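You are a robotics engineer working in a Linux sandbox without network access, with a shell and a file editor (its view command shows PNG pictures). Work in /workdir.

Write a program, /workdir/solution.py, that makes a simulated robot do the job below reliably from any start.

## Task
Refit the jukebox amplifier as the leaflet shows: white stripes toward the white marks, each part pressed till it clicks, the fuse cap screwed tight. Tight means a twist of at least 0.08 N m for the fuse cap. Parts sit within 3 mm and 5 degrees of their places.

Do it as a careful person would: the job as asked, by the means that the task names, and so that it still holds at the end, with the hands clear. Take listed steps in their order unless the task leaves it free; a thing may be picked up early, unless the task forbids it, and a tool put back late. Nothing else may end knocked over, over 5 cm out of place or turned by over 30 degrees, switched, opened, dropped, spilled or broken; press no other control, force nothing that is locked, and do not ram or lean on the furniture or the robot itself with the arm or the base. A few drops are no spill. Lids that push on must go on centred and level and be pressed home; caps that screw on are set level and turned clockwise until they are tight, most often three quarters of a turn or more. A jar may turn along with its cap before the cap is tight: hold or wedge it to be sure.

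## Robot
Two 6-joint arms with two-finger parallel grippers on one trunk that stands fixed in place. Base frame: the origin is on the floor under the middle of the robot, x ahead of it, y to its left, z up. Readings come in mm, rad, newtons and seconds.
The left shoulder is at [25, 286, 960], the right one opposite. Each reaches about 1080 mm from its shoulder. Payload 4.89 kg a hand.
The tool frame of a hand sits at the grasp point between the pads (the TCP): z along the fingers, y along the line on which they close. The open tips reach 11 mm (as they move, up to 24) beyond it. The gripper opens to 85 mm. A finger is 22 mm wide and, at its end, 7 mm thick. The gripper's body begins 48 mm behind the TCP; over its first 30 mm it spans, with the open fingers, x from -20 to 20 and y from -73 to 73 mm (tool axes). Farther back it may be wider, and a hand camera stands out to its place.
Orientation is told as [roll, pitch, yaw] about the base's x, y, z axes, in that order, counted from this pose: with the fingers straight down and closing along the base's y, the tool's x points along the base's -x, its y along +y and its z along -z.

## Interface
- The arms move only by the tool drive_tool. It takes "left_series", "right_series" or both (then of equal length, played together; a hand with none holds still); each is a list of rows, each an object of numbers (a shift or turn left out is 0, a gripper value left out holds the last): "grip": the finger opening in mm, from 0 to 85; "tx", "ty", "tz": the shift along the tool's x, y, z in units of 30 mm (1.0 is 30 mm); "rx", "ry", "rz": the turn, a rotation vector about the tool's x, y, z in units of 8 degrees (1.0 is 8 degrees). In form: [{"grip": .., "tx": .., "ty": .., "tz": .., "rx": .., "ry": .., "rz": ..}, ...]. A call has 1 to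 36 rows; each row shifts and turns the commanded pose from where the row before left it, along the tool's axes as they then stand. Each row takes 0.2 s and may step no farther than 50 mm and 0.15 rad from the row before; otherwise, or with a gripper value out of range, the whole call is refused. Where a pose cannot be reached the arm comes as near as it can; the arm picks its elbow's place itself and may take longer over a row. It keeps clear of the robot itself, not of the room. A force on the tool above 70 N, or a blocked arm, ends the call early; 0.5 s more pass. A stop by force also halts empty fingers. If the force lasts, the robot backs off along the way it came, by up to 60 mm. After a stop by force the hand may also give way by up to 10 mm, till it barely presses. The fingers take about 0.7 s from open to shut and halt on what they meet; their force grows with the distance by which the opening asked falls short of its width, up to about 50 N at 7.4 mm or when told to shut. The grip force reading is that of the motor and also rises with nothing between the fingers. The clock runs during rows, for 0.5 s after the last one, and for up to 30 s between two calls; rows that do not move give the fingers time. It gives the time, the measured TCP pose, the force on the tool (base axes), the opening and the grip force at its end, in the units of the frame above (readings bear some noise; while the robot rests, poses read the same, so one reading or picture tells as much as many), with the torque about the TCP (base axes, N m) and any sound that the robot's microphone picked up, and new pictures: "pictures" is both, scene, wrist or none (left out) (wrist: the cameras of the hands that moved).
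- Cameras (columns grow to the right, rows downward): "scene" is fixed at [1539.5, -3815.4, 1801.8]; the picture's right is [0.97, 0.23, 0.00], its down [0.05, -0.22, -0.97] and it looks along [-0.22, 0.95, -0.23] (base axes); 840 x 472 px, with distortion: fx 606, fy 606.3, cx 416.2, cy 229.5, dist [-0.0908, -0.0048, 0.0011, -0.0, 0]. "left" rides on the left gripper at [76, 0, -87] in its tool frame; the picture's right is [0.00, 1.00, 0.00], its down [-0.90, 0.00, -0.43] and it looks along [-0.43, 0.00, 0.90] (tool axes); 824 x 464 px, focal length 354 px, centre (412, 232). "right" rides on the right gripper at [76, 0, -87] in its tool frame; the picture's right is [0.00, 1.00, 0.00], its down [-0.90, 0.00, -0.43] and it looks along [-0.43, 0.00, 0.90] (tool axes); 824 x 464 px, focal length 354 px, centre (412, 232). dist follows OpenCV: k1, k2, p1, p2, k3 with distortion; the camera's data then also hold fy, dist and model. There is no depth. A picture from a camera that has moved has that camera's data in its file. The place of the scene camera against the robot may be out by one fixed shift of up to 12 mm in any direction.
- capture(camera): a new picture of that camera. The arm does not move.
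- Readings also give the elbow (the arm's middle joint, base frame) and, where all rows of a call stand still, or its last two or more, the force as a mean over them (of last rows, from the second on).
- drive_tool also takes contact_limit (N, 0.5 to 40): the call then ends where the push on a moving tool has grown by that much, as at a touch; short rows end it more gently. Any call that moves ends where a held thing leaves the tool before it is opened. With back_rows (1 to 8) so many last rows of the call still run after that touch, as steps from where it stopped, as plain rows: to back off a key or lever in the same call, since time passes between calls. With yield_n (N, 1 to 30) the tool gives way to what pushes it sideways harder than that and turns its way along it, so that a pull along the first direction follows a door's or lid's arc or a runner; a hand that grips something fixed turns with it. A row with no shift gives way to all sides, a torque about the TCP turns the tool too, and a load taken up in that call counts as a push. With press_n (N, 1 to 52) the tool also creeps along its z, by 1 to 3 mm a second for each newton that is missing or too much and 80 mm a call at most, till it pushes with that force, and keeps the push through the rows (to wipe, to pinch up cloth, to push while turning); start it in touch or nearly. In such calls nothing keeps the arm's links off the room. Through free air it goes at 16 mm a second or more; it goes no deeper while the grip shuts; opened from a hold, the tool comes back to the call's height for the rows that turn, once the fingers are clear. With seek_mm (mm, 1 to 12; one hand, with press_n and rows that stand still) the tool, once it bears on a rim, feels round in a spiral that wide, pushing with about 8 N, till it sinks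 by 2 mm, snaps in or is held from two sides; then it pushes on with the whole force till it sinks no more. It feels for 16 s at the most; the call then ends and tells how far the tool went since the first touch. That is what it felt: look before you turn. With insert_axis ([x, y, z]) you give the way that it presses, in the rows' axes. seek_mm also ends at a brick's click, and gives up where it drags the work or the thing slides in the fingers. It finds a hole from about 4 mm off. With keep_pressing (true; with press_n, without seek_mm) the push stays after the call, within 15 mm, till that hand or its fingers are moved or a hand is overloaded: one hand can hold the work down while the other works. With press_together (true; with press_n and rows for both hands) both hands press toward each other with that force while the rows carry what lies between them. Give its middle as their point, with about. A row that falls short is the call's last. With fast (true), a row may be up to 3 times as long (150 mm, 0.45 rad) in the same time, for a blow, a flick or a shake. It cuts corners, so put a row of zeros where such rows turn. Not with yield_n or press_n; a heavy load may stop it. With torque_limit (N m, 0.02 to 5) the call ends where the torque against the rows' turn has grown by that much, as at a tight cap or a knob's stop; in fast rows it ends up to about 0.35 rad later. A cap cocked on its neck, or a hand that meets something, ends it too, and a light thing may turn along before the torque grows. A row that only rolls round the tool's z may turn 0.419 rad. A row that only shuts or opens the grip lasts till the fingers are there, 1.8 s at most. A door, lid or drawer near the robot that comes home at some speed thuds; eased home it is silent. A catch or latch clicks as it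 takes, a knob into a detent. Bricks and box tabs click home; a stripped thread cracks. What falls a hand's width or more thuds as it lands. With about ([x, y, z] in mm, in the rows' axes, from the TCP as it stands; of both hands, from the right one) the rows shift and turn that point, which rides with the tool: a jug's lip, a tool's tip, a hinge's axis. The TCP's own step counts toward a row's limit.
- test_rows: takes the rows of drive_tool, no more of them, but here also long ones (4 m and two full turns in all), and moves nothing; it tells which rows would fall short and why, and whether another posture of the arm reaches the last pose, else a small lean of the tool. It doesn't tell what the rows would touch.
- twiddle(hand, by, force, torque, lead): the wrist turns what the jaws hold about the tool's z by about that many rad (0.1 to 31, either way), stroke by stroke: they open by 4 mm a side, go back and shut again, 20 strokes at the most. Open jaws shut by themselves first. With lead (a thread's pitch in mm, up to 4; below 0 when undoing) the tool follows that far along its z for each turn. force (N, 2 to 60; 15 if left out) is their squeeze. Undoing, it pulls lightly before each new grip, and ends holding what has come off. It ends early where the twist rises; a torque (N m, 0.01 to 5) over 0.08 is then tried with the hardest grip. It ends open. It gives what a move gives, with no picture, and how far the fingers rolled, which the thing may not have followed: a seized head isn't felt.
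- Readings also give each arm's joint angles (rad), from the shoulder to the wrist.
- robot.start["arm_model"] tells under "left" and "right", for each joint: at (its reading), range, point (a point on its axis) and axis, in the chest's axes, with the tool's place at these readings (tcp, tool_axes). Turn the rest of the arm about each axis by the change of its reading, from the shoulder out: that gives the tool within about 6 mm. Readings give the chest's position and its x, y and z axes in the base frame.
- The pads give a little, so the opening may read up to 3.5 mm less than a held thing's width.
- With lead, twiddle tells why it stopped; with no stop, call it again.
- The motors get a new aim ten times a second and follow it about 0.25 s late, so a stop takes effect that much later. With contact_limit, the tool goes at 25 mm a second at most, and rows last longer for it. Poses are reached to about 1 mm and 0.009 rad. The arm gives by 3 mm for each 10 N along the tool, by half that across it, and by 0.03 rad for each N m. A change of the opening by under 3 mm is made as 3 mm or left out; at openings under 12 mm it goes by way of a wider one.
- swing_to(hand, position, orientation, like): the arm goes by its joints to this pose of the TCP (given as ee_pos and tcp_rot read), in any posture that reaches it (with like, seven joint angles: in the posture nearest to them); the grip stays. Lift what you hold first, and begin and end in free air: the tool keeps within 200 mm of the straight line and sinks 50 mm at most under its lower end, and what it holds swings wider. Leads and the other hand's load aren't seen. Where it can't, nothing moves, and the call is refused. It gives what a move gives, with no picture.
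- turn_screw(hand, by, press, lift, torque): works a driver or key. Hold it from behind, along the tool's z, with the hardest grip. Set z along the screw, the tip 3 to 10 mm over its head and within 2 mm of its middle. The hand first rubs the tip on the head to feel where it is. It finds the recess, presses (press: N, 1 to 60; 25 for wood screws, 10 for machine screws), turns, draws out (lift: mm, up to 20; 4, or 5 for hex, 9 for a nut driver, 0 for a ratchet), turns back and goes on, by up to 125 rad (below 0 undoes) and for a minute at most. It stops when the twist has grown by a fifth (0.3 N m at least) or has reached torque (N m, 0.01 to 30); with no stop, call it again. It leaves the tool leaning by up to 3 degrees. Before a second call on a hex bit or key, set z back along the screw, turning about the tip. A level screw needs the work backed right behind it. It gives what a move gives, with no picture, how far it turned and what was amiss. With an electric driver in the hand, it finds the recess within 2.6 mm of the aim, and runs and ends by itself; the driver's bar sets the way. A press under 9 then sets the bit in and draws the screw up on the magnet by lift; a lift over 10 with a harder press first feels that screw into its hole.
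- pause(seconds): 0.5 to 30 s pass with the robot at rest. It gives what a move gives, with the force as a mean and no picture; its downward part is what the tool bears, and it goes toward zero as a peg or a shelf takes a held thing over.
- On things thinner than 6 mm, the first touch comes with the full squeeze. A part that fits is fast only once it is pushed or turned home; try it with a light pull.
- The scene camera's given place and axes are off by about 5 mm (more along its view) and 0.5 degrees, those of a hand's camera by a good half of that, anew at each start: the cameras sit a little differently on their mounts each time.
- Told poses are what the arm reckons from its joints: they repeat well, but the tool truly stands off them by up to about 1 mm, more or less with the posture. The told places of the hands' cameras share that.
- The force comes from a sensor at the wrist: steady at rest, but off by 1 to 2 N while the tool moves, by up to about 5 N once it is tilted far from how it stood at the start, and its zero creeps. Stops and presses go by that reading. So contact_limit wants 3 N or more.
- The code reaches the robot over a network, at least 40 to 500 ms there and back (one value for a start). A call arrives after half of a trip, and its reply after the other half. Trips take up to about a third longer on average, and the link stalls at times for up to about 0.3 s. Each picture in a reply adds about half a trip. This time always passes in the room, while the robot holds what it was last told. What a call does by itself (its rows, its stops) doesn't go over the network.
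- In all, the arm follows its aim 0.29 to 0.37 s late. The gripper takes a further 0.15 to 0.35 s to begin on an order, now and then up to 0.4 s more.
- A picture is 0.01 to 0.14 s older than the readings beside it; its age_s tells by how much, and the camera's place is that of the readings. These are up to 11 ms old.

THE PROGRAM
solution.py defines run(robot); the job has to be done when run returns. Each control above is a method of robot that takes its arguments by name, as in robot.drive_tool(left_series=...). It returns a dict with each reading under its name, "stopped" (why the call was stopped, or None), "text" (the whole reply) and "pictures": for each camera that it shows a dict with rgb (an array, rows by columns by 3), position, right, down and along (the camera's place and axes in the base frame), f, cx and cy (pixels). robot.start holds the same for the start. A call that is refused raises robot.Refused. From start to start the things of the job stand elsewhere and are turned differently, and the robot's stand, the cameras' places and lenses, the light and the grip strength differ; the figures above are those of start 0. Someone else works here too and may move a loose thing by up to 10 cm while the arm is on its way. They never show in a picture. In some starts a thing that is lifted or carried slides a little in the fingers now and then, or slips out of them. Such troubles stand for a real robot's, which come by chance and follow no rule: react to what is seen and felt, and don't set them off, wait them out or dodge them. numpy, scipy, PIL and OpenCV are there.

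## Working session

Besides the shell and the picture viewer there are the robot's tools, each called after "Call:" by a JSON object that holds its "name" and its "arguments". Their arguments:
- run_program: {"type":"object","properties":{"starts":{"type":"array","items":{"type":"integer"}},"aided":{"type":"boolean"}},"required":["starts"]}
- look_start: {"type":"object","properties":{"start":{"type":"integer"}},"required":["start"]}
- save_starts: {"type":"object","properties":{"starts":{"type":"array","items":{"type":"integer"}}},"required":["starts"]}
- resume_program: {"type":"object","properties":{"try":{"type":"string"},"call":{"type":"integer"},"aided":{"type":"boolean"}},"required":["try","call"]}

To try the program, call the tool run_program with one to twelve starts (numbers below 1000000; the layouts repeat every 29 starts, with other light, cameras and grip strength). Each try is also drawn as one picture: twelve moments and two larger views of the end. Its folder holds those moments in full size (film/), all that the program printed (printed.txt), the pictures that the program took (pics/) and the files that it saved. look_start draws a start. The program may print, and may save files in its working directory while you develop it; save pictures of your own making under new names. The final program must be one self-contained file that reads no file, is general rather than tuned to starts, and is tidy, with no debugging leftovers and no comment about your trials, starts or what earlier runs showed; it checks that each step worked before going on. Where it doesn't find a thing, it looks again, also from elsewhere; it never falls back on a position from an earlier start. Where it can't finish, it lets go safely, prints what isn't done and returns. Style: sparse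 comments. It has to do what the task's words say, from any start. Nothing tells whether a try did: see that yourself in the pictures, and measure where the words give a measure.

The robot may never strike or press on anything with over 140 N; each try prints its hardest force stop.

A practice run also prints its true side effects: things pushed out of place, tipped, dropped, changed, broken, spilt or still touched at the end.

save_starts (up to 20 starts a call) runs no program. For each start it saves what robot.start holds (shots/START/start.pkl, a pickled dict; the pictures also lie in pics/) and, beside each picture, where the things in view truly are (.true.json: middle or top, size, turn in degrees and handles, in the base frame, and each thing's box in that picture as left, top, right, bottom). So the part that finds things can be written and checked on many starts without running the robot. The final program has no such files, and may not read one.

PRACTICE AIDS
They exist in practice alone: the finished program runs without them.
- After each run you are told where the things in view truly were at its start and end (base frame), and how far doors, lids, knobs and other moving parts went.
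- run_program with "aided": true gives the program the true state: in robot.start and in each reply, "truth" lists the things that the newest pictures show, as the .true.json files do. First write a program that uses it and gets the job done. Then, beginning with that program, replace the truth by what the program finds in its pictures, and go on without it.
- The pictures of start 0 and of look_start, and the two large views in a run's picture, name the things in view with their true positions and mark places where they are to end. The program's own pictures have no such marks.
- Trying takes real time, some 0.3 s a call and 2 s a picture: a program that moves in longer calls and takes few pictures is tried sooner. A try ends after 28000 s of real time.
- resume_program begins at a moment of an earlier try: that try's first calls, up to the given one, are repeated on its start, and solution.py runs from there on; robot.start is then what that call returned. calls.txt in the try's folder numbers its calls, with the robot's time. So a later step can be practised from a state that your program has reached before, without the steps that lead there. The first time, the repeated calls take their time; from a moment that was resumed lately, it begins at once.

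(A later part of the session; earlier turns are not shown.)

```bash
cd /workdir && cat src/g_job.py
```

```text
# ---------------------------------------------------------------- the job

ATTEMPTS = 8
HARDEST_PUSH = 56


class Fitter(Planner):
    """Finds the parts, carries them from hand to hand and fits them."""

    # Looking

    def look(self, wishes, arms=None):
        """Takes a view for each (target, direction, distance, roll), with the arm that suits it best."""
        plans = []
        for wish in wishes:
            options = [(*self.lookout(arm, *wish), arm) for arm in arms or self.arms]
            plans.append(min(options, key=lambda option: option[0]))
        views = []
        for arm in self.arms:
            for pose in [pose for _, pose, chosen in plans if chosen is arm and pose is not None]:
                if arm.opening < 80:
                    self.grip(arm, 85)
                self.park(self.other(arm))
                self.go(arm, pose)
                views.append(self.picture(arm))
        return views

    def bearing(self):
        return np.arctan2(*self.scene.bench()[1::-1, 1])

    def overview(self, tilt=0):
        bench = self.scene.bench()
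        places = [(-260, -170), (-260, 70), (-30, 70), (-30, -170), (200, -170), (200, 70), (430, 70), (430, -170)]
        along = unit(tilt * bench[:3, 1] - UP)
        return self.look([(apply(bench, [*place, 0]), along, 400, self.bearing()) for place in places])

    def find_chassis(self, views):
        """Finds the chassis, and on it the true places of both hand cameras."""
        scene = self.scene
        scene.grid = None
        scene.chassis, match = spot_chassis(views, scene.table)
        if match < 0.3:
            views += self.look([(vector(700, y, scene.table), -UP, 450, 0) for y in (-500, -170, 170, 500)])
            scene.chassis, match = spot_chassis(views, scene.table)
        views += self.overview()
        scene.lay_out(views, calibrate(views, spot_chassis(views, scene.table)[0])[0])
        close, ahead = [], self.bearing()
        for arm in self.arms:
            wishes = [(apply(scene.bench(), [-30, -20, 60]), vector(np.cos(ahead + side), np.sin(ahead + side), 0) * lean - UP,
                       distance, ahead + roll)
                      for distance, lean, side, roll in ((270, 0, 0, 0), (200, 0.35, 0, np.pi / 2), (190, 0.45, np.pi / 2, np.pi),
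                                                         (200, 0.35, 0, -np.pi / 2), (170, 0.45, -np.pi / 2, 0))]
            close += self.look(wishes, [arm])
        chassis, sightings = calibrate(views + close, scene.chassis)
        if min(sightings.values()) < 4:
            raise Failed('a camera does not see the sockets')
        del close
        scene.lay_out(views, chassis)
        scene.find_parts(views)

    def take_stock(self, tilt):
        views = self.overview(tilt)
        self.scene.lay_out(views, self.scene.chassis)
        self.scene.find_parts(views)

    def look_closely(self, part):
        """Two near views of a part, from its two ends if it lies."""
        along = unit(part.pose[:3, 2 if part.lies else 0] * [1, 1, 0])
        arm = min(self.arms, key=lambda arm: norm(part.centre - arm.chain.base))
        return self.look([(part.centre, 0.55 * side * along - UP, 175, None) for side in (-1, 1)], [arm])

    def locate(self, part):
        """Refits a resting part and its neighbours from near by, and gives its rating."""
        scene, views = self.scene, self.look_closely(part)
        scene.refresh(views, part.centre)
        rating = scene.rate(views, part, (-5, -3, 0, 3, 5))
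        if rating < LIKELY:
            scene.parts.remove(part)
            scene.mistaken.append(part)
            raise Failed('it is not where it was seen')
        for other in scene.parts:
            if other is not part and gap_to_balls(other.balls(), part.balls()) < 40:
                before = other.pose
                if scene.rate(views, other) < LIKELY:
                    other.pose = before
        scene.map_clutter()
        return rating

    def height_in(self, seat):
        """How far above home a part stands in its seat."""
        part = self.scene.seated(seat)
        x, score = fit_outline(seat.kind, self.look_closely(part), lambda x, _: shift(*x) @ part.pose, [0.8, 0.8, 4], part.sunk)
        if score < LIKELY:
            raise Failed('it does not stand in its place')
        return x[2]

    def roll_to(self, arm, eye, azimuth):
        """Rolls a hand till the eye sees it from an azimuth about the tool's z."""
        rolls = np.linspace(JOINTS_LOW[5], JOINTS_HIGH[5], 240) - arm.q[5]
        q = arm.q + np.outer(rolls, np.eye(6)[5])
        x, y, _ = apply(inv(arm.chain.forward(q)[0]), [eye])[:, 0].T
        best = rolls[np.abs(wrap(np.arctan2(y, x) - azimuth)).argmin()]
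        sense = np.sign((inv(arm.chain.forward(q[0])[0]) @ arm.chain.forward(q[1])[0])[1, 0])
        steps = np.linspace(0, sense * best, int(abs(best) / 0.3) + 2)[1:]
        self.follow(arm, arm.aim @ turn(z=np.r_[steps, steps[-1]]))

    def inspect(self, holder):
        """Shows the load to the other hand's camera, to learn how it sits in the fingers."""
        viewer, load = self.other(holder), holder.load
        stand, lookout = self.plan_showing(holder)
        self.go(holder, stand)
        self.grip(viewer, 85)
        self.go(viewer, lookout)
        eye, views = (viewer.measured @ EYE)[:3, 3], []
        for azimuth in (90, 180, -90, 0) if load.kind.keyed else (90, -90):
            self.roll_to(holder, eye, azimuth * DEG)
            views.append(self.picture(viewer))
        if fit_held(holder, views + [self.picture(holder)]) < LIKELY:
            raise Failed('the hand does not hold what it should')
        if load.kind.keyed:
            load.pose = load.pose @ turn(z=find_stripe(holder, views))
            self.roll_to(holder, eye, np.arctan2(*load.pose[1::-1, 0]))
            load.pose = load.pose @ turn(z=centre_stripe(holder, self.picture(viewer)))
            load.stripe_seen = True
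        self.park(viewer)

    # Picking up and passing on

    def hold(self, arm, part, width):
        """Shuts the fingers on a part and checks that they have it."""
        self.grip(arm, 0)
        if not -5 < arm.opening - width < 3.5:
            self.grip(arm, width + 10)
            self.straight(arm, arm.aim @ shift(z=-BACK_OFF), 10)
            raise Failed('the fingers missed it')
        pose = inv(arm.measured) @ part.pose
        arm.load, arm.held_width = Part(part.kind, centred(pose, part.kind, width), 0, part.stripe_seen), width

    def release(self, arm, play):
        arm.load = None
        self.grip(arm, arm.held_width + play)

    def approach(self, arm, pose, slack=2.5):
        """Goes straight to a pose and stops at a touch."""
        if not self.straight(arm, pose, 8, contact_limit=6) and norm(arm.measured[:3, 3] - pose[:3, 3]) > slack:
            self.straight(arm, pose @ shift(z=-BACK_OFF))
            raise Failed('something is in the way')

    def drag(self, part):
        arm, pose, pull = self.plan_drag(part)
        self.grip(arm, 0)
        self.go(arm, shift(z=LIFT) @ pose)
        if not self.straight(arm, shift(z=-3) @ pose, 3, contact_limit=3):
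            self.straight(arm, shift(z=-1) @ arm.aim)
        self.straight(arm, frame(pull) @ arm.aim, 3)
        self.straight(arm, shift(z=LIFT) @ arm.aim, 4)

    def pick(self, seat, seatable):
        """Picks up a part for a seat, and gives the arm that holds it."""
        scene, drags = self.scene, 0
        for doubt in (0.7, 0.6, 0.5, 0.4, 0.3):
            parts = [part for part in scene.parts if part.kind is seat.kind]
            if not parts:
                scene.mistaken = []
                raise Failed('none is in sight')
            part = max(parts, key=lambda part: min(self.gaps(part.balls(), [part], floor=40), 15))
            rating = self.locate(part)
            plan = self.plan_pick(part, seatable)
            if not plan or plan[0] > 10 + 3 * drags and part.lies:
                self.drag(part)
                self.take_stock(0)
                drags += 1
                continue
            _, arm, grasp, play = plan
            tool = part.pose @ grasp.pose
            self.grip(arm, grasp.width + play)
            self.go(arm, tool @ shift(z=-BACK_OFF))
            if scene.still_there(self.picture(arm), part) > doubt * rating:
                self.approach(arm, tool)
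                self.hold(arm, part, grasp.width)
                scene.remove(part)
                self.straight(arm, shift(z=LIFT) @ arm.aim, 10)
                return arm
        raise Failed('it cannot be picked up')

    def hand_over(self, giver, wanted):
        """Passes the load to the other hand by one of the wanted grasps; tells whether there was a way to."""
        taker = self.other(giver)
        for _ in range(3):
            plan = len(wanted) and self.plan_hand_over(giver, wanted)
            if not plan:
                return False
            meeting, grasp = plan
            self.go(giver, meeting)
            self.grip(taker, grasp.width + PLAY)
            self.go(taker, giver.measured @ giver.load.pose @ grasp.pose @ shift(z=-BACK_OFF))
            fit_held(giver, [self.picture(giver), self.picture(taker)])
            part = Part(giver.load.kind, giver.measured @ giver.load.pose, 0, giver.load.stripe_seen)
            if self.room_between(giver, grasp[None])[0] > 1 and taker.reaches((part.pose @ grasp.pose)[None, None])[1][0]:
                self.straight(taker, part.pose @ grasp.pose @ shift(z=-BACK_OFF / 2))
                self.approach(taker, part.pose @ grasp.pose, 1.5)
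                self.hold(taker, part, grasp.width)
                self.release(giver, 10)
                self.straight(giver, giver.aim @ shift(z=-BACK_OFF))
                return True
        return False

    def put_down(self, arm):
        pose, load = self.plan_put_down(arm), arm.load
        if pose is None:
            raise Failed('there is no room to put it down')
        self.go(arm, shift(z=LIFT) @ pose)
        self.straight(arm, shift(z=-2) @ pose, 5, contact_limit=3)
        self.release(arm, 12)
        self.scene.parts.append(Part(load.kind, arm.measured @ load.pose))
        self.scene.bare &= ~self.scene.covered(self.scene.parts[-1].solids(), 2)
        self.straight(arm, arm.aim @ shift(z=-BACK_OFF), 10)

    def fetch(self, seat):
        """Gets a part into a hand that can fit it; gives that arm and its pose with the part at home."""
        kind = seat.kind
        seatable = {arm: self.seatable(arm, seat) for arm in self.arms}
        arm = next((arm for arm in self.arms if arm.load), None) or self.pick(seat, seatable)
        for _ in range(8):
            other = self.other(arm)
            if self.seating(arm, seat) is not None:
                self.inspect(arm)
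                if (pose := self.seating(arm, seat)) is not None:
                    return arm, pose
            wanted = self.seatable(other, seat, False) if arm.load.stripe_seen else seatable[other]
            by_foot = grasps(kind, 'foot', (45, 60, 75, 90))
            by_foot = by_foot[(by_foot.cost < by_foot.cost.min() + 1.5) & (not kind.flat)].rolled(circle(8))
            endwise = abs(arm.load.pose[2, 2]) > 0.9
            if self.hand_over(arm, wanted) or (endwise or len(seatable[arm])) and self.hand_over(arm, by_foot):
                arm = other
            else:
                self.put_down(arm)
                arm = self.pick(seat, seatable)
        raise Failed('no hand gets a fitting hold of it')

    # Fitting

    def push(self, arm, deepest, zero, hardest=HARDEST_PUSH):
        """Pushes down, harder step by step, till something clicks or the tool is too deep; then eases off."""
        clicks = self.clicks
        while self.clicks == clicks and (force := arm.force - zero)[2] < hardest - 3 and arm.measured[2, 3] > deepest:
            if not self.straight(arm, shift(z=-np.clip(0.3 * (hardest - force[2]), 1.5, 5)) @ arm.aim, 2):
                break
        for _ in range(3):
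            if (force := arm.force - zero)[2] > 9 or norm(force[:2]) > 6:
                self.straight(arm, shift(*0.12 * force[:2], 0.27 * max(force[2] - 4, 0)) @ arm.aim, 4)

    def lower(self, arm, seat, home):
        """Lets the load down into its seat, feeling for the hole if need be; gives the force reading in free air."""
        top, rest = seat.mouth - seat.z + 15, 5 * (seat.kind is FUSE_CAP)
        self.go(arm, next(pose for pose in shift(z=np.array([max(top, 85), top + 15, top])) @ home
                          if arm.reaches(pose[None, None])[1][0]))
        home[:2, 3] += socket_offset(self.picture(arm), self.scene.chassis)
        self.straight(arm, shift(z=top - 5) @ home)
        self.drive(arm, [{}])
        zero, lag = arm.force, (arm.aim - arm.measured)[:3, 3]
        self.straight(arm, shift(*lag[:2], rest - 1) @ home, 3, contact_limit=3.5)
        touch = arm.measured[2, 3]
        if touch > home[2, 3] + rest + 3.5 and seat.kind is not FUSE:
            self.push(arm, touch - 2.5, zero, 20)
        if arm.measured[2, 3] > max(home[2, 3] + rest + 3.5, touch - 2.5):
            if self.drive(arm, [{}] * 5, press_n=10, seek_mm=4, insert_axis=list(-home[2, :3])):
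                arm.aim = frame((zero - arm.force) * [0.15, 0.15, 0.3]) @ arm.measured
        return zero

    def withdraw(self, arm, seat):
        self.straight(arm, shift(z=seat.kind.length - seat.kind.split + 25) @ arm.aim, 10)

    def insert(self, arm, seat, home):
        kind, clicks = seat.kind, self.clicks
        zero = self.lower(arm, seat, home)
        if kind not in (FUSE, FUSE_CAP) and self.clicks == clicks and arm.measured[2, 3] - home[2, 3] < seat.mouth - seat.z - 2:
            self.push(arm, home[2, 3] - 4, zero)
        height = arm.measured[2, 3] - home[2, 3]
        if self.clicks == clicks and height > (8 if kind is FUSE_CAP else 3.5 if kind is FUSE else -2):
            self.straight(arm, shift(z=seat.mouth - seat.z + 15) @ home, 5)
            raise Failed('it does not go in')
        self.release(arm, 8)
        if kind is FUSE_CAP:
            self.screw(arm, seat)
        self.withdraw(arm, seat)
        if kind in (FUSE, FUSE_CAP):
            if self.height_in(seat) > 2.5:
                raise Failed('it stands too high')
        elif self.clicks == clicks:
            self.press_on_top(arm, seat, arm.aim)

    def press_on_top(self, arm, seat, above):
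        """Presses a part home with the shut fingertips."""
        part = self.scene.seated(seat)
        part.pose = shift(z=self.height_in(seat)) @ part.pose
        clicks, top = self.clicks, apply(part.pose, [0, 0, seat.kind.length])
        pose = frame(top, above[:3, :3]) @ shift(z=-tip(0))
        self.scene.parts.append(part)
        self.grip(arm, 0)
        self.go(arm, shift(z=18) @ pose)
        zero = arm.force
        self.straight(arm, shift(z=-3) @ pose, 3, contact_limit=4)
        self.push(arm, pose[2, 3] - 12, zero)
        self.straight(arm, shift(z=30) @ pose)
        if self.clicks == clicks:
            raise Failed('it does not click home')
        self.scene.parts.remove(part)

    def screw(self, arm, seat):
        axis = (self.scene.chassis @ seat.pose())[:3, 3]
        self.straight(arm, frame([*axis[:2], arm.aim[2, 3]], arm.aim[:3, :3]))
        for _ in range(5):
            reply = self.take(self.robot.twiddle(hand=arm.name, by=12, force=20, torque=0.2, lead=1.5))
            arm.aim = arm.measured
            if 'twist' in str(reply['stopped']):
                return
        raise Failed('it does not get tight')

    def fit(self, seat):
        for attempt in range(ATTEMPTS):
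            try:
                if attempt and not any(arm.load for arm in self.arms):
                    self.take_stock(0.3 * (attempt % 3 - 1))
                arm, home = self.fetch(seat)
                self.insert(arm, seat, home)
                self.scene.fitted.append(seat)
                return
            except Failed as trouble:
                print(f'{seat.kind.name}: {trouble}')
        raise Failed(f'the {seat.kind.name} could not be fitted')

    def work(self, views):
        self.find_chassis(views)
        for seat in JOB:
            self.fit(seat)

    def clear_away(self):
        """Puts down what the hands still hold, and takes them away from the work."""
        for arm in self.arms:
            for step in (self.put_down, self.park) if arm.load else (self.park,):
                try:
                    step(arm)
                except Failed as trouble:
                    print(f'{arm.name} arm: {trouble}')


def run(robot):
    fitter = Fitter(robot, Scene())
    try:
        fitter.work([fitter.view(arm, robot.start['pictures'][arm.name]) for arm in fitter.arms])
    except Failed as trouble:
        print(f'Stopped: {trouble}.')
    fitter.clear_away()
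    left = [seat.kind.name for seat in JOB if seat not in fitter.scene.fitted]
    print('Not fitted: ' + ', '.join(left) if left else 'All parts are fitted.')
```

```bash
cd /workdir && cat src/d3_scene.py src/d4_held.py
```

```text
# ---------------------------------------------------------------- the scene

CLUTTER_TOP = 26
LIKELY = 0.3    # the rating from which a part counts as seen


def rectangle(x, y, half_x, half_y):
    outside = np.maximum(np.abs(x) - half_x, np.abs(y) - half_y)
    return (outside < 0) * (outside > -40) - 1.0 * ((outside > 0) & (outside < 25))


def footprint(kind, upright):
    """The pattern, in the layers of Scene.layers, of a part that rests at the origin with its top toward x."""
    def pattern(x, y):
        z, step = x + kind.length / 2, np.hypot(x[0, 1] - x[0, 0], y[0, 1] - y[0, 0])
        depth = np.minimum(kind.radius(z) - np.abs(y), kind.length / 2 - np.abs(x))
        if upright:
            depth = kind.girth - np.hypot(x, y)
        gx, gy = slope(np.clip(np.float32(depth / step), -0.7, 0.7))
        edges = np.array([gx * gx - gy * gy, 2 * gx * gy]) * (z > kind.pins - 8 * upright - 2)
        zones = np.array([(depth > 0) & (kind.zone(z) == k) for k in range(len(kind.zones))])
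        zones = zones / zones.sum((1, 2), keepdims=True) ** 0.5
        ring = (depth < -3) & (depth > -9)
        return [0.25 * ring / ring.sum(), *(1.5 * edges / np.hypot(*edges).sum()), *(zones / zones.sum())]
    return pattern


def lying(kind, place):
    """The pose of a part that lies with its middle over place, its top toward that frame's x."""
    return place @ shift(z=kind.girth) @ turn(y=np.pi / 2) @ shift(z=-kind.length / 2)


def overlap(a, b):
    return gap_to_balls(a.balls(), b.balls()) < -0.6 * min(a.kind.girth, b.kind.girth)


class Scene:
    """What is known of the table and the things on it."""

    def __init__(self):
        self.table, self.chassis, self.block = USUAL_TABLE, None, None
        self.grid = self.bare = self.top = self.clutter = None
        self.leaflets, self.parts, self.fitted, self.mistaken = [], [], [], []

    def bench(self):
        """The chassis frame, turned so that its y points away from the robot."""
        return self.chassis @ turn(z=np.pi * (self.chassis[:2, 1] @ self.chassis[:2, 3] < 0))

    def wanted(self, kind):
        return sum(seat.kind is kind for seat in JOB if seat not in self.fitted)

    def seated(self, seat):
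        return Part(seat.kind, self.chassis @ seat.pose(), (seat.mouth - seat.z) * (seat.kind in (BULB, FUSE)))

    # What stands in the way

    def furniture(self):
        if self.grid is None:
            return [Solid(shift(900, 0, self.table), (650, 1500, 268))]
        solids = chassis_solids(self.chassis) + [s for pose in self.leaflets for s in leaflet_solids(pose)]
        solids += solids_of(map(self.seated, self.fitted))
        if self.block is not None:
            solids.append(Solid(self.block @ shift(z=BLOCK_TOP / 2), (93, 85.5, BLOCK_TOP / 2)))
        return solids

    def loose_gaps(self, balls, ignore=()):
        gaps = gap_to_solids(balls, solids_of(part for part in self.parts if part not in ignore))
        if self.clutter is None:
            return gaps
        aside = sample(self.clutter, self.grid.cells(balls[..., :3]))
        above = balls[..., 2] - self.table - CLUTTER_TOP
        away = np.where((aside > 0) & (above > 0), np.hypot(aside, above), np.maximum(aside, above))
        return np.minimum(gaps, (away - balls[..., 3]).min(-1))

    def in_sight(self, eyes, point):
        """Whether no furniture stands between each eye and the point."""
        steps = np.arange(18, 300, 8)
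        ray = point + unit(eyes - point)[..., None, :] * steps[:, None]
        beyond = steps > norm(eyes - point, axis=-1)[..., None]
        return gap_to_solids(np.concatenate([ray, -1000.0 * beyond[..., None]], -1), self.furniture(), 3) > 2

    # The map

    def covered(self, solids, margin):
        mask = np.zeros(self.grid.shape, np.uint8)
        for solid in solids:
            cv2.fillConvexPoly(mask, cv2.convexHull(np.int32(self.grid.cells(solid.points()) + 0.5)), 1)
        return cv2.dilate(mask, disc(margin / self.grid.step)) > 0

    def distance_from(self, mask):
        return np.float32(ndimage.distance_transform_edt(~mask) * self.grid.step)

    def map_clutter(self):
        """Notes how far each cell lies from things on the table that are neither parts nor furniture."""
        known = self.covered(self.furniture(), 10) | self.covered(solids_of(self.parts), 4)
        things = cv2.morphologyEx(np.uint8(self.top & ~self.bare & ~known), cv2.MORPH_OPEN, disc(3)) > 0
        self.clutter = self.distance_from(things) - self.distance_from(~things) + 1

    def bare_pixels(self, view):
        """The plain patches of a picture that lie on what is known to be bare table."""
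        patch = view.flatten(view.plain, self.grid, 0, cv2.INTER_NEAREST).ravel()
        count = view.plain.max() + 1
        good = np.bincount(patch, self.bare.ravel(), count) > 0.3 * np.bincount(patch, None, count) + 80
        return good[view.plain] & (view.plain > 0)

    def lay_out(self, views, chassis):
        """Maps the bare table, the leaflets and the block round the chassis."""
        self.chassis, self.table = chassis, chassis[2, 3]
        grid = self.grid = Grid(self.bench() @ shift(100, -20), 640, 400, 2)
        agreed = np.uint8(grid.vote(views, 0, lambda view: view.plain > 0) > 0.9)
        _, patches, sizes, _ = cv2.connectedComponentsWithStats(cv2.morphologyEx(agreed, cv2.MORPH_OPEN, disc(3)))
        self.bare = (patches > 0) & (sizes[patches, 4] * grid.step ** 2 > 20000)
        if not self.bare.any():
            raise Failed('the table does not show')
        shown = grid.vote(views, 0, lambda view: 1) > 0.5
        votes = grid.vote(views, 0, self.bare_pixels)
        self.bare = shown & (votes > -0.9)
        sure = cv2.morphologyEx(np.uint8(votes > 0.9), cv2.MORPH_OPEN, disc(3))
        self.top = cv2.fillConvexPoly(0 * sure, cv2.convexHull(cv2.findNonZero(sure)), 1) > 0

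        behind = grid.y > 190
        yaws = np.arange(-12, 13, 1.5) * DEG
        match, yaw = grid.search([shown - 2.0 * self.bare], lambda x, y: rectangle(x, y, 212, 98), 260, yaws)
        self.leaflets = []
        for _ in range(2):
            self.leaflets.append(grid.peak(np.where(behind, match, -np.inf), yaw)[0])
            behind = behind & (grid.distance(self.leaflets[-1][:3, 3]) > 420)
        self.find_block(views)
        self.map_clutter()

    def find_block(self, views):
        def wooden(view):
            light, red, blue = cv2.split(view.tone)
            return (red - blue > 0.15) & (red > 0) & (red < 0.5) & (light > 4.2)

        def top(x, y):
            pattern = rectangle(x, y, 92.5, 85)
            for hole_x, hole_y, radius, _ in itertools.chain(*BLOCK_HOLES.values()):
                pattern[np.hypot(x - hole_x, y - hole_y) < radius] = -3
            return pattern / np.abs(pattern).sum()

        pose, _ = self.grid.peak(*self.grid.search([self.grid.vote(views, BLOCK_TOP, wooden)], top, 160, circle(60)))
        close, yaws = Grid(pose, 180, 180, 1), np.arange(-5, 5.1, 0.5) * DEG
        pose, match = close.peak(*close.search([close.vote(views, BLOCK_TOP, wooden)], top, 130, yaws))
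        self.block = pose if match > 0.45 else None

    def refresh(self, views, point):
        """Brings the map round a point up to date."""
        near, shown, bare = self.grid.distance(point) < 130, True, False
        for view in views:
            view.set_bare(self.bare_pixels(view))
            shown &= view.flatten(view.unhidden(self.furniture(), self.table), self.grid) > 0.99
            bare |= view.flatten(view.bare, self.grid) > 0
        self.bare = np.where(near, bare | self.bare & ~shown, self.bare)

    def remove(self, part):
        self.parts.remove(part)
        self.bare |= self.covered(part.solids(), 4)

    # The parts

    def layers(self, views, kind, height):
        """Maps at a height over the table: of bare table, of edges by their direction, and of a kind's materials."""
        grid, fine = self.grid, Grid(self.grid.pose, self.grid.x.max(), self.grid.y.max(), self.grid.step / 2)
        bare, sums, total = 0, np.zeros((2 + len(kind.zones), *grid.shape), np.float32), 1e-3
        for view in views:
            eye = view.camera[:3, 3]
            above = float(eye[2] - self.table - height)
            weight = (above ** 2 * 300 / (grid.distance(eye) ** 2 + above ** 2) ** 1.5) ** 4
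            weight *= view.flatten(view.unhidden(self.furniture(), self.table + height), grid, height)
            gx, gy = slope(view.flatten(view.tone[..., 0], fine, height))
            edges = [cv2.pyrDown(e / (gx * gx + gy * gy + 0.04 ** 2)) for e in (gx * gx - gy * gy, 2 * gx * gy)]
            tone = view.flatten(view.against_table(), grid, height)
            sums += weight * np.array(edges + [likeness(tone, name) for _, name in kind.zones])
            bare, total = np.maximum(bare, view.flatten(view.bare, grid, height) * (weight > 1e-3)), total + weight
        return [bare, *(sums[:2] / total), *(sums[2:] / total * (1 - bare))]

    def propose(self, views, kind, upright, level, where):
        """Yields the parts that the pictures suggest, resting at a level on the cells that where marks."""
        layers = self.layers(views, kind, level + (kind.length if upright else kind.girth))
        match, yaw = self.grid.search(layers, footprint(kind, upright), max(kind.length / 2, kind.girth) + 14,
                                      [0] if upright else circle(36))
        match[~where] = 0
        for _ in range(self.wanted(kind) + 2):
            place, best = self.grid.peak(match, yaw)
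            if best < 1:
                break
            match[self.grid.distance(place[:3, 3]) < 0.2 * kind.length + kind.girth] = 0
            place = shift(z=level) @ place
            yield Part(kind, place if upright else lying(kind, place))

    def rate(self, views, part, sides=()):
        """Refits a resting part, either way round, in the nearest views that show it, and rates it from 0 to 1."""
        kind, points = part.kind, part.balls()[:, :3]
        views = [view for view in views
                 if view.read(view.clear, points).mean() > 0.8 and self.in_sight(view.camera[:3, 3], part.centre)]
        views = sorted(views, key=lambda view: norm(view.camera[:3, 3] - part.centre))[:3]
        if not views:
            return 0
        ways = [part.pose] + [part.turned_over()] * (part.lies and kind in (SMALL, SHIELD, COVER))
        fits = [fit_part(kind, views, pose, (3, 0.1, 1.5) if part.lies else (2.5, 0.02, 0.7), part.sunk) for pose in ways]
        if part.lies:
            fits += [fit_part(kind, views, frame(side * np.cross(UP, pose[:3, 2])) @ pose, (1.2, 0.06, 0.8))
                     for pose, _ in fits for side in sides]
        part.pose, edges = max(fits, key=lambda fit: fit[1] + 0.08 * right_way_round(kind, views, fit[0]))
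        return edges * (0.7 if part.sunk else colour_match(part, views) ** 0.5)

    def still_there(self, view, part):
        """Rates from 0 to 1 how well one more view shows a part where it was seen."""
        view.set_bare(self.bare_pixels(view))
        pose, edges = fit_part(part.kind, [view], part.pose, (2, 0.03, 0.3), part.sunk)
        there = Part(part.kind, pose)
        return edges * (norm(there.centre - part.centre) < 3.5) * (0.7 if part.sunk else colour_match(there, [view]) ** 0.5)

    def find_parts(self, views):
        """Takes stock of the parts that are not fitted yet."""
        for view in views:
            view.set_bare(self.bare_pixels(view))
        table = (self.distance_from(self.top) < 20) & ~self.bare & ~self.covered(self.furniture(), 4)
        self.parts = []

        def accept(guesses):
            rated = [(self.rate(views, part), part) for part in guesses]
            for rating, part in sorted(rated, key=lambda r: -r[0] * (r[1].kind.length * r[1].kind.girth) ** 0.25):
                known_false = any(p.kind is part.kind and norm(p.centre - part.centre) < 8 for p in self.mistaken)
                taken = any(overlap(part, other) for other in self.parts)
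                if rating > LIKELY and part.kind in missing() and not (known_false or taken):
                    self.parts.append(part)

        def missing():
            return [kind for kind in KINDS if sum(part.kind is kind for part in self.parts) < self.wanted(kind)]

        holes = [Part(kind, self.block @ shift(x, y, z), BLOCK_TOP - z) for kind in missing()
                 for x, y, _, z in BLOCK_HOLES.get(kind, ()) if self.block is not None]
        accept(holes + [part for kind in missing() if kind is not FUSE
                        for part in self.propose(views, kind, kind.flat, 0, table)])
        self.map_clutter()


# ---------------------------------------------------------------- a part in the hand

def centred(pose, kind, width):
    """A part's pose in the tool frame, as the shutting fingers leave it."""
    middle = shift(z=kind.length / 2)
    axis = pose[:3, 2]
    settled = unit(axis * ([0, 1, 0] if abs(axis[1]) > 0.8 else [1, 0, 1]))
    return frame((pose @ middle)[:3, 3] * [1, 0, 1], (turn(*np.cross(axis, settled)) @ pose)[:3, :3]) @ inv(middle)


def fit_in_hand(arm, views, pose, leeway):
    """Refits the pose of a load that may have slid by about leeway; gives it and how well it fits."""
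    pivot = frame(Part(arm.load.kind, pose).centre)

    def in_hand(x):
        return shift(*x[:3]) @ pivot @ turn(*x[3:6]) @ inv(pivot) @ pose

    def place(x, view):
        return shift(*x[6:] * (view.hand != arm.name)) @ view.tools[arm.name] @ in_hand(x)

    x, score = fit_outline(arm.load.kind, views, place, [leeway, 0.3, leeway, 0.01, leeway / 40, 0.01, 1, 1, 1])
    return in_hand(x), score


def search_in_hand(arm, views):
    starts = shift(*combos((-6, 0, 6), (0,), (-6, 0, 6))) @ arm.load.pose
    pose, _ = max((fit_in_hand(arm, views, start, 3.5) for start in starts), key=lambda fit: fit[1])
    return fit_in_hand(arm, views, pose, 1.5)


def fit_held(arm, views):
    """Brings the pose of an arm's load up to date, and tells how well it fits."""
    near, far = fit_in_hand(arm, views, arm.load.pose, 2.8), search_in_hand(arm, views)
    arm.load.pose, score = far if far[1] > near[1] + 0.04 else near
    return score


def has_slid(arm, view):
    """Whether the hand's own camera shows its load clearly better somewhere else."""
    (pose, there), (_, here) = search_in_hand(arm, [view]), fit_in_hand(arm, [view], arm.load.pose, 1)
    sight = unit(arm.load.centre - EYE[:3, 3])
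    across = norm(np.cross(Part(arm.load.kind, pose).centre - arm.load.centre, sight))
    return here > 0 and there > here + 0.1 and across > 2


def base_band(arm, view, angles):
    """The brightness round the base of an arm's load at angles from where it faces the camera, and that azimuth."""
    held = view.tools[arm.name] @ arm.load.pose
    ways = np.column_stack([view.camera[:3, :2], unit(apply(held, [0, 0, 19]) - view.camera[:3, 3])])

    def place(x, _=None):
        return frame(ways @ x) @ held

    pose = place(fit_outline(BASE, [view], place, [1.5, 1.5, 6])[0])
    x, y, _ = apply(inv(pose), view.camera[:3, 3])
    facing = np.arctan2(y, x)
    points = 17 * vector(np.cos(facing + angles), np.sin(facing + angles), 0)[:, None] + np.arange(14, 25)[:, None] * UP
    return np.median(view.read(view.tone, apply(pose, points))[..., 0], axis=1), facing


def find_stripe(arm, views):
    """The azimuth of the stripe. Glints stay put from view to view as the part rolls, and the stripe does not."""
    angles = np.arange(-55, 56) * DEG
    light, facing = map(np.array, zip(*[base_band(arm, view, angles) for view in views]))
    rise = ndimage.uniform_filter1d(light - np.median(light, axis=0), 13) * np.cos(angles)
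    k, i = np.unravel_index(rise.argmax(), rise.shape)
    return facing[k] + angles[i]


def centre_stripe(arm, view):
    """The azimuth of the middle of a stripe that faces the camera, by its two sharp edges."""
    angles = np.arange(-36, 36.1, 0.25) * DEG
    light, facing = base_band(arm, view, angles)
    step = np.exp(light[12:]) - np.exp(light[:-12])
    first, width = combos(np.arange(len(step) - 88), np.arange(48, 88))
    k = (np.sqrt(np.maximum(step[first], 0) * np.maximum(-step[first + width], 0))).argmax()
    rise, fall = first[k] + 6, first[k] + width[k] + 6
    if light[rise + 8:fall - 8].mean() - light[[rise - 6, fall + 6]].min() < 0.5:
        raise Failed('its stripe does not show')
    return facing + (angles[rise] + angles[fall]) / 2


def socket_offset(view, chassis):
    """How far the sockets, as a view shows them, stand from where they are thought to be."""
    offsets = []
    for place, pixel in sight_sockets(view, chassis, 4):
        point, ray = apply(chassis, place), view.camera[:3, :3] @ [*(pixel - view.centre) / view.focal, 1]
        offsets.append((view.camera[:3, 3] + ray * (point[2] - view.camera[2, 3]) / ray[2] - point)[:2])
    return np.median(offsets, axis=0) if offsets else 0
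```

```bash
cd /workdir && cat src/c_view.py src/d1_chassis.py src/d2_outline.py
```

```text
# ---------------------------------------------------------------- pictures

def blur(image, sigma):
    return cv2.GaussianBlur(image, (0, 0), sigma)


def disc(radius):
    return cv2.getStructuringElement(cv2.MORPH_ELLIPSE, (2 * int(radius) + 1,) * 2)


def sample(image, pixels):
    """Reads a picture between its pixels; outside it is 0."""
    flat = pixels.reshape(-1, 2).astype(np.float32)
    padded = np.resize(flat, (len(flat) // 1000 + 1, 1000, 2))
    values = cv2.remap(image, padded, None, cv2.INTER_LINEAR).reshape((-1,) + image.shape[2:])
    return values[:len(flat)].reshape(pixels.shape[:-1] + image.shape[2:])


def tones(rgb):
    """Log brightness, and the log ratios of red and of blue to green."""
    red, green, blue = cv2.split(np.log(rgb.astype(np.float32) + 12))
    return cv2.merge([(red + green + blue) / 3, red - green, blue - green])


def slope(image):
    return cv2.Sobel(image, -1, 1, 0) / 8, cv2.Sobel(image, -1, 0, 1) / 8


def colour_cast(rgb):
    """The tint of a camera, from the smooth and nearly grey parts of a picture of the table."""
    tone = blur(tones(rgb), 1.5)
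    tints = tone[(np.hypot(*slope(tone[..., 0])) < 0.01) & (tone[..., 0] > 4.3), 1:]
    cast = np.zeros(2)
    for reach in (0.2, 0.1, 0.06):
        cast = np.median(tints[norm(tints - cast, axis=1) < reach], axis=0)
    return np.float32([0, *cast])


class View:
    """A hand camera's picture, with the pixels that the robot itself covers."""

    def __init__(self, picture, arm, arms):
        self.rgb, self.hand, self.tool = picture['rgb'], arm.name, arm.measured
        self.tools = {a.name: a.measured for a in arms}
        self.focal, self.centre = picture['f'], np.array([picture['cx'], picture['cy']]) - 0.5
        self.mount, self.cast = arm.mount, arm.cast
        self.robot_balls = np.vstack([a.balls(a.q, loaded=False) for a in arms])

    @property
    def camera(self):
        return self.tool @ EYE @ nudge(self.mount)

    def project(self, points, camera=None):
        p = apply(inv(self.camera if camera is None else camera), points)
        return p[..., :2] / np.maximum(p[..., 2:], 1e-3) * self.focal + self.centre

    def cover(self, balls):
        """The pixels that the spheres hide."""
        mask = np.zeros(self.rgb.shape[:2], np.uint8)
        rim = vector(np.cos(circle(12)), np.sin(circle(12)), 0)
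        for *centre, radius in placed(inv(self.camera), balls):
            ray = unit(centre)
            side = unit(np.cross(ray, [0.01, 1, 0]))
            p = centre + radius * 1.04 * rim @ np.array([side, np.cross(ray, side), ray])
            if p[:, 2].min() > 10:
                cv2.fillConvexPoly(mask, np.int32(p[:, :2] / p[:, 2:] * self.focal + self.centre + 0.5), 1)
        return mask

    def unhidden(self, solids, level):
        """1 where neither the robot nor a solid hides what lies at that height."""
        mask = self.clear.copy()
        for solid in solids:
            points = solid.points()
            points[:, 2] = np.maximum(points[:, 2], level)
            points = points[apply(inv(self.camera), points)[:, 2] > 20]
            if len(points):
                cv2.fillConvexPoly(mask, cv2.convexHull(np.int32(self.project(points))), 0)
        return mask

    @cached_property
    def clear(self):
        """1 where the robot is not in the way."""
        hidden = cv2.morphologyEx(self.cover(self.robot_balls + [0, 0, 0, 1.5]), cv2.MORPH_CLOSE, disc(12))
        return 1 - hidden.astype(np.float32)

    @cached_property
    def tone(self):
        return blur(tones(self.rgb) - self.cast * (self.rgb.min(2, keepdims=True) < 250), 0.7)

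    @cached_property
    def plain(self):
        """Numbers the smooth grey patches, which may be bare table."""
        light, red, blue = cv2.split(blur(self.tone, 1))
        grey = (np.abs(red) < 0.055) & (np.abs(blue) < 0.13) & (light > 3.9)
        mask = np.uint8(grey & (np.hypot(*slope(light)) < 0.02) & (self.clear > 0))
        return cv2.connectedComponents(cv2.morphologyEx(mask, cv2.MORPH_OPEN, disc(1)), None, 4, cv2.CV_16U)[1]

    def set_bare(self, pixels):
        """Notes the pixels of bare table, and how bright the table is round each place in the picture."""
        self.bare = np.uint8(pixels)
        small = cv2.merge([self.bare * self.tone[..., 0], np.float32(pixels)])[::8, ::8]
        small = blur(small, 4) + 0.01 * small.mean((0, 1)) + np.float32([5e-6, 1e-6])
        self.table_light = small[..., 0] / small[..., 1]

    def against_table(self):
        tone = blur(self.tone, 1)
        tone[..., 0] -= cv2.resize(self.table_light, self.bare.shape[::-1])
        return tone

    def read(self, image, points):
        return sample(image, self.project(points))

    def flatten(self, image, grid, z=0, between_pixels=cv2.INTER_LINEAR):
        """An image as it falls on the cells of a grid at height z; 0 where they do not show."""
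        plane = (inv(self.camera) @ grid.pose @ shift(*grid.corner, z))[:3, [0, 1, 3]] * [grid.step, grid.step, 1]
        lens = np.array([[self.focal, 0, self.centre[0]], [0, self.focal, self.centre[1]], [0, 0, 1]])
        flat = cv2.warpPerspective(image, lens @ plane, grid.shape[::-1], flags=between_pixels | cv2.WARP_INVERSE_MAP)
        rows, columns = np.ogrid[:grid.shape[0], :grid.shape[1]]
        flat[plane[2, 0] * columns < -plane[2, 1] * rows - plane[2, 2]] = 0
        return flat


class Grid:
    """Square cells round the origin of a frame, with columns along its x and rows along its y."""

    def __init__(self, pose, half_x, half_y, step):
        self.pose, self.step = pose, step
        xs, ys = (np.arange(-(h // step), h // step + 1, dtype=np.float32) * step for h in (half_x, half_y))
        self.x, self.y, self.corner, self.shape = xs[None], ys[:, None], np.array([xs[0], ys[0]]), (len(ys), len(xs))

    def point(self, row, column):
        return apply(self.pose, vector(self.x[0, column], self.y[row, 0], 0))

    def cells(self, points):
        return (apply(inv(self.pose), points)[..., :2] - self.corner) / self.step

    def distance(self, point):
        """How far each cell lies from the foot of a point."""
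        x, y, _ = np.float32(apply(inv(self.pose), point))
        return np.hypot(self.x - x, self.y - y)

    def local(self, yaw):
        """The cells' x and y in axes that are turned by yaw."""
        return self.x * np.cos(yaw) + self.y * np.sin(yaw), self.y * np.cos(yaw) - self.x * np.sin(yaw)

    def search(self, evidence, pattern, reach, yaws):
        """For each cell, the best match of the layers of pattern(x, y) with those of the evidence, and its yaw."""
        window = Grid(self.pose, reach, reach, self.step)
        layers = [np.asarray(layer, np.float32) for layer in evidence]
        best, best_yaw = np.full(self.shape, -np.inf, np.float32), np.zeros(self.shape, np.float32)
        for yaw in yaws:
            kernels = np.float32(pattern(*window.local(yaw))).reshape(-1, *window.shape)
            match = sum(cv2.filter2D(layer, -1, kernel, borderType=cv2.BORDER_CONSTANT)
                        for layer, kernel in zip(layers, kernels))
            best_yaw[match > best], best = yaw, np.maximum(best, match)
        return best, best_yaw

    def peak(self, match, yaw):
        cell = np.unravel_index(match.argmax(), match.shape)
        return frame(self.point(*cell), self.pose[:3, :3]) @ turn(z=yaw[cell]), match[cell]

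    def vote(self, views, z, test):
        """From -1 to 1: how far the views agree that the cells at height z lie in the pixels test(view)."""
        total, seen = 0, 1e-4
        for view in views:
            yes, clear = cv2.split(view.flatten(cv2.merge([view.clear * test(view), view.clear]), self, z))
            total, seen = total + 2 * yes - clear, seen + clear
        return total / seen


def aimed(target, direction, distance, roll):
    """Tool poses whose camera looks along direction and has the target clear of the fingers."""
    along = unit(direction)
    right = unit(np.cross(along, vector(np.cos(roll), np.sin(roll), 0)))
    camera = frame(target - along * np.reshape(distance, (-1, 1)), np.stack([right, np.cross(along, right), along], -1))
    return camera @ turn(x=-10 * DEG) @ inv(EYE)


# ---------------------------------------------------------------- finding the chassis

SOCKETS = ([(vector(x, y, 66.2), 8, 8.75, 1.4) for x, y in OCTAL_SOCKETS]
           + [(vector(x, y, 62.1), 9, 5.9, 0.8) for x, y in SMALL_SOCKETS])


def spot_chassis(views, table):
    """The rough pose of the chassis, by its green deck, and how well that matches."""
    def green(view):
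        light, red, blue = cv2.split(view.tone)
        return (red < -0.06) & (red > -0.35) & (blue < 0.03) & (blue > -0.18) & (light > 4.1)

    def deck(x, y):
        outside = np.maximum(np.abs(x) - 150, np.abs(y) - 95)
        pattern = (outside < 0) - 0.5 * ((outside > 10) & (outside < 40))
        pattern[(np.abs(np.abs(x) - 105) < 35) & (np.abs(y - 60) < 25)] = -2
        for (sx, sy, _), _, ring, _ in SOCKETS:
            pattern[np.hypot(x - sx, y - sy) < 2 * ring] = -3
        return pattern / np.abs(pattern).sum()

    grid = Grid(shift(650, 0, table), 650, 1000, 5)
    return grid.peak(*grid.search([grid.vote(views, DECK + 6, green)], deck, 230, circle(120)))


def sight_sockets(view, chassis, reach):
    """The (place on the chassis, pixel) of each socket whose ring of holes shows within reach of its place."""
    sightings = []
    for centre, holes, ring, hole in SOCKETS:
        pose = chassis @ frame(centre)
        area, stamp = (Grid(pose, ring * 1.3 + extra, ring * 1.3 + extra, 0.25) for extra in (reach, 0))
        if view.flatten(view.clear, stamp).min() < 1:
            continue
        angles = (np.arange(holes)[:, None, None] + 0.5) * 2 * np.pi / holes
        distance = np.hypot(stamp.x - ring * np.cos(angles), stamp.y - ring * np.sin(angles)).min(0)
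        pixel = norm(view.camera[:3, 3] - pose[:3, 3]) / view.focal
        pattern = blur(np.float32(distance > hole), 0.6 * pixel / 0.25)
        match = cv2.matchTemplate(view.flatten(view.tone, area)[..., 0], pattern, cv2.TM_CCOEFF_NORMED)
        _, best, _, (i, j) = cv2.minMaxLoc(match)
        if best > 0.7 and 0 < min(i, j) and max(i, j) < len(match) - 1:
            fine = [(a - c) / (2 * (a + c - 2 * b)) for a, b, c in (match[j, i - 1:i + 2], match[j - 1:j + 2, i])]
            offset = (np.add((i, j), fine) - (len(match) - 1) / 2) * 0.25
            sightings.append((centre, view.project(apply(pose, [*offset, 0]))))
    return sightings


def calibrate(views, chassis):
    """Fits the chassis pose and corrects the cameras' mounts; gives the pose and the sightings that agree, by hand."""
    mounts = {view.hand: view.mount for view in views}

    def errors(x, seen):
        for k, mount in enumerate(mounts.values()):
            mount[:] = x[4 + 6 * k:10 + 6 * k]
        pose = chassis @ shift(*x[:3]) @ turn(z=x[3])
        misses = [view.project(apply(pose, places)) - pixels for view, places, pixels in seen]
        return np.r_[np.ravel(np.vstack(misses)), x[2] / 20, x[4:] / np.tile([6] * 3 + [0.02] * 3, len(mounts))]

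    for reach in (13, 9, 3):
        seen = [(view, *map(np.array, zip(*found))) for view in views if (found := sight_sockets(view, chassis, reach))]
        if not seen:
            raise Failed('the sockets do not show')
        fit = least_squares(errors, np.r_[np.zeros(4), *mounts.values()], args=(seen,), loss='soft_l1', f_scale=0.6,
                            x_scale='jac')
        hands = np.concatenate([[view.hand] * len(places) for view, places, _ in seen])
        good = norm(errors(fit.x, seen)[:2 * len(hands)].reshape(-1, 2), axis=1) < 1.2
        chassis = chassis @ shift(*fit.x[:3]) @ turn(z=fit.x[3])
    return chassis, {hand: good[hands == hand].sum() for hand in mounts}


# ---------------------------------------------------------------- fitting a part's outline

def shows(kind, points, eye):
    """Which points of a part the part itself does not hide from the eye."""
    ray = points[:, None] + unit(eye - points)[:, None] * np.geomspace(1.5, 100, 14)[:, None]
    within = (ray[..., 2] > kind.pins + 0.1) & (ray[..., 2] < kind.length - 0.1)
    return ~(within & (norm(ray[..., :2], axis=-1) < kind.radius(ray[..., 2]) - 0.25)).any(1)


def outline(kind, eye, sunk=0):
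    """Points on the edges that a part shows to an eye, and their tangents, in the part's frame."""
    z = np.arange(kind.pins + 0.75, kind.length, 1.5)
    r, flare = kind.radius(z), (kind.radius(z + 0.2) - kind.radius(z - 0.2)) / 0.4
    cosine = (r + flare * (eye[2] - z)) / max(np.hypot(*eye[:2]), 1e-3)
    z, r, flare, cosine = (np.tile(a[np.abs(cosine) < 1], 2) for a in (z, r, flare, cosine))
    a = np.arctan2(eye[1], eye[0]) + np.arccos(cosine) * np.repeat([1, -1], len(z) // 2)
    points, tangents = [vector(r * np.cos(a), r * np.sin(a), z)], [vector(flare * np.cos(a), flare * np.sin(a), 1)]
    rims = [(z, kind.width(z - 0.01, z + 0.01) / 2) for z in {kind.pins, *(end for end, _ in kind.zones)}]
    for z, r in rims + list(kind.rings):
        a = circle(int(4 * r))
        points.append(vector(r * np.cos(a), r * np.sin(a), z))
        tangents.append(vector(-np.sin(a), np.cos(a), 0))
    points, tangents = np.vstack(points), np.vstack(tangents)
    inner = (norm(points[:, :2], axis=1) < kind.radius(points[:, 2]) - 1) & (points[:, 2] % kind.length > 0)
    shown = (shows(kind, points, eye) | inner & (points[:, :2] @ eye[:2] > 0)) & (points[:, 2] >= sunk)
    return points[shown], tangents[shown]


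def edges_across(view, pixels, normals, offsets):
    """From 0 to 1: how sharp an edge the picture has at each offset along each normal, and square to it."""
    spots = pixels[:, None] + normals[:, None] * offsets[:, None]
    across, along = (norm((sample(view.tone, spots + step) - sample(view.tone, spots - step)) * [0.5, 0.35, 0.35], axis=-1)
                     for step in (normals[:, None], normals[:, None, ::-1] * [1, -1]))
    strength = np.maximum(across - 0.7 * along, 0)
    crest = (strength / (ndimage.maximum_filter1d(strength, 7) + 1e-6)) ** 4
    return crest * strength ** 2 / (strength ** 2 + 0.04 ** 2) * sample(view.clear, spots)


def fit_outline(kind, views, place, spread, sunk=0):
    """The x, within about spread of 0, for which the part at place(x, view) best fits the edges, and the fit, 0 to 1."""
    spread = np.asarray(spread, float)
    x, score, offsets = 0 * spread, 0, np.arange(-30, 30.1, 0.5)
    random = np.random.default_rng(0)
    for width in (1.0, 0.3):
        profiles, levers = [], []
        for view in views:
            pose = place(x, view)
            points, tangents = outline(kind, apply(inv(pose), view.camera[:3, 3]), sunk)
            pixels = view.project(apply(pose, points))
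            normals = unit(view.project(apply(pose, points + 0.1 * tangents)) - pixels)[:, ::-1] * [1, -1]
            shown = sample(view.clear, pixels) > 0.99
            moved = [view.project(apply(place(x + step, view), points)) - pixels for step in np.diag(spread / 10)]
            profiles.append(edges_across(view, pixels[shown], normals[shown], offsets))
            levers.append(10 * (np.array(moved) * normals).sum(-1).T[shown])
        profiles, levers = np.vstack(profiles), np.vstack(levers)
        if len(levers) < 20:
            return x, 0
        rows, best, scatter = np.arange(len(levers)), 0 * x, width * np.eye(len(x))
        for _ in range(8):
            soft = ndimage.gaussian_filter1d(profiles, 0.7 + 0.5 * np.sqrt(((levers @ scatter) ** 2).sum(1).mean()))
            tries = np.vstack([best, best + random.normal(size=(300, len(x))) @ scatter.T])
            at = np.clip(np.rint(2 * tries @ levers.T).astype(int) + 60, 0, 120)
            gain = soft[rows, at].mean(1) / soft.max(1).mean() - 0.02 * ((tries + x / spread) ** 2).sum(1)
            elite = tries[np.argsort(-gain)[:25]]
            best, scatter = elite[:8].mean(0), np.linalg.cholesky(1.3 * np.cov(elite.T) + 1e-6 * np.eye(len(x)))
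        at = np.clip(np.rint(2 * levers @ best).astype(int) + 60, 0, 120)
        x, score = x + best * spread, ndimage.maximum_filter1d(profiles, 3)[rows, at].mean()
    return x, score


def fit_part(kind, views, pose, spread, sunk=0):
    """Refits a pose; spread is how far off it may be across and along the part, in tilt, and in height."""
    middle = shift(z=kind.length / 2)
    centre, (aside, tilt, height) = pose @ middle, spread

    def place(x, _=None):
        return shift(*x[:3]) @ centre @ turn(x[3], x[4], 0) @ inv(middle)

    x, score = fit_outline(kind, views, place, [aside, aside, height, tilt, tilt], sunk)
    return place(x), score


def right_way_round(kind, views, pose):
    """From -1 to 1: how far the end that should be the darker one is so."""
    if not kind.dark:
        return 0
    lights = []
    for z in (kind.dark[0], kind.length - kind.dark[0]):
        outward = np.sign(2 * z - kind.length)
        ring = apply(pose, kind.dark[1] * vector(np.cos(circle(16)), np.sin(circle(16)), 0) + z * UP)
        facing = [outward * unit(view.camera[:3, 3] - ring.mean(0)) @ pose[:3, 2] for view in views]
        if max(facing) < 0.15:
            return 0
        view = views[np.argmax(facing)]
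        lights.append(np.percentile(view.read(view.tone, ring)[:, 0], 25))
    return np.tanh(2 * (lights[1] - lights[0]))


def likeness(tone, material):
    middle, spread = np.float32(MATERIALS[material])
    off = np.square((tone - middle) / spread) @ np.float32([1, 1, 1])
    return np.exp(-off * off / 4)


def colour_match(part, views):
    """From 0 to 1: how well the pictures show the part's materials where they belong."""
    kind = part.kind
    side = np.arange(kind.pins + 1, kind.length, 2)
    lid = np.arange(4, kind.girth - 2, 1.5) if kind.flat else side[:0]
    z, r, up = np.r_[side, 0 * lid + kind.length], np.r_[kind.radius(side), lid], np.r_[0 * side, 0 * lid + 1]
    k, angle = combos(np.arange(len(z)), circle(16))
    z, out, up = z[k], vector(np.cos(angle), np.sin(angle), 0), up[k, None]
    points, normals = r[k, None] * out + z[:, None] * UP, (1 - up) * out + up * UP
    zone = kind.zone(z)
    sums, weights = 0, 0
    for view in views:
        eye, pixels = apply(inv(part.pose), view.camera[:3, 3]), view.project(apply(part.pose, points))
        facing = (normals * unit(eye - points)).sum(1)
        weight = np.maximum(facing, 0) ** 2 * shows(kind, points, eye) * sample(view.clear, pixels)
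        tone = sample(view.tone, pixels) - np.outer(sample(view.table_light, np.minimum(pixels / 8, [102, 57])), [1, 0, 0])
        like = np.choose(zone, [likeness(tone, material) for _, material in kind.zones])
        sums, weights = sums + np.bincount(zone, weight * like), weights + np.bincount(zone, weight)
    seen = weights > 0.15 * weights.max()
    return np.exp(np.mean(np.log((sums[seen] + 0.5) / (weights[seen] + 1)))) if seen.any() else 0.5
```

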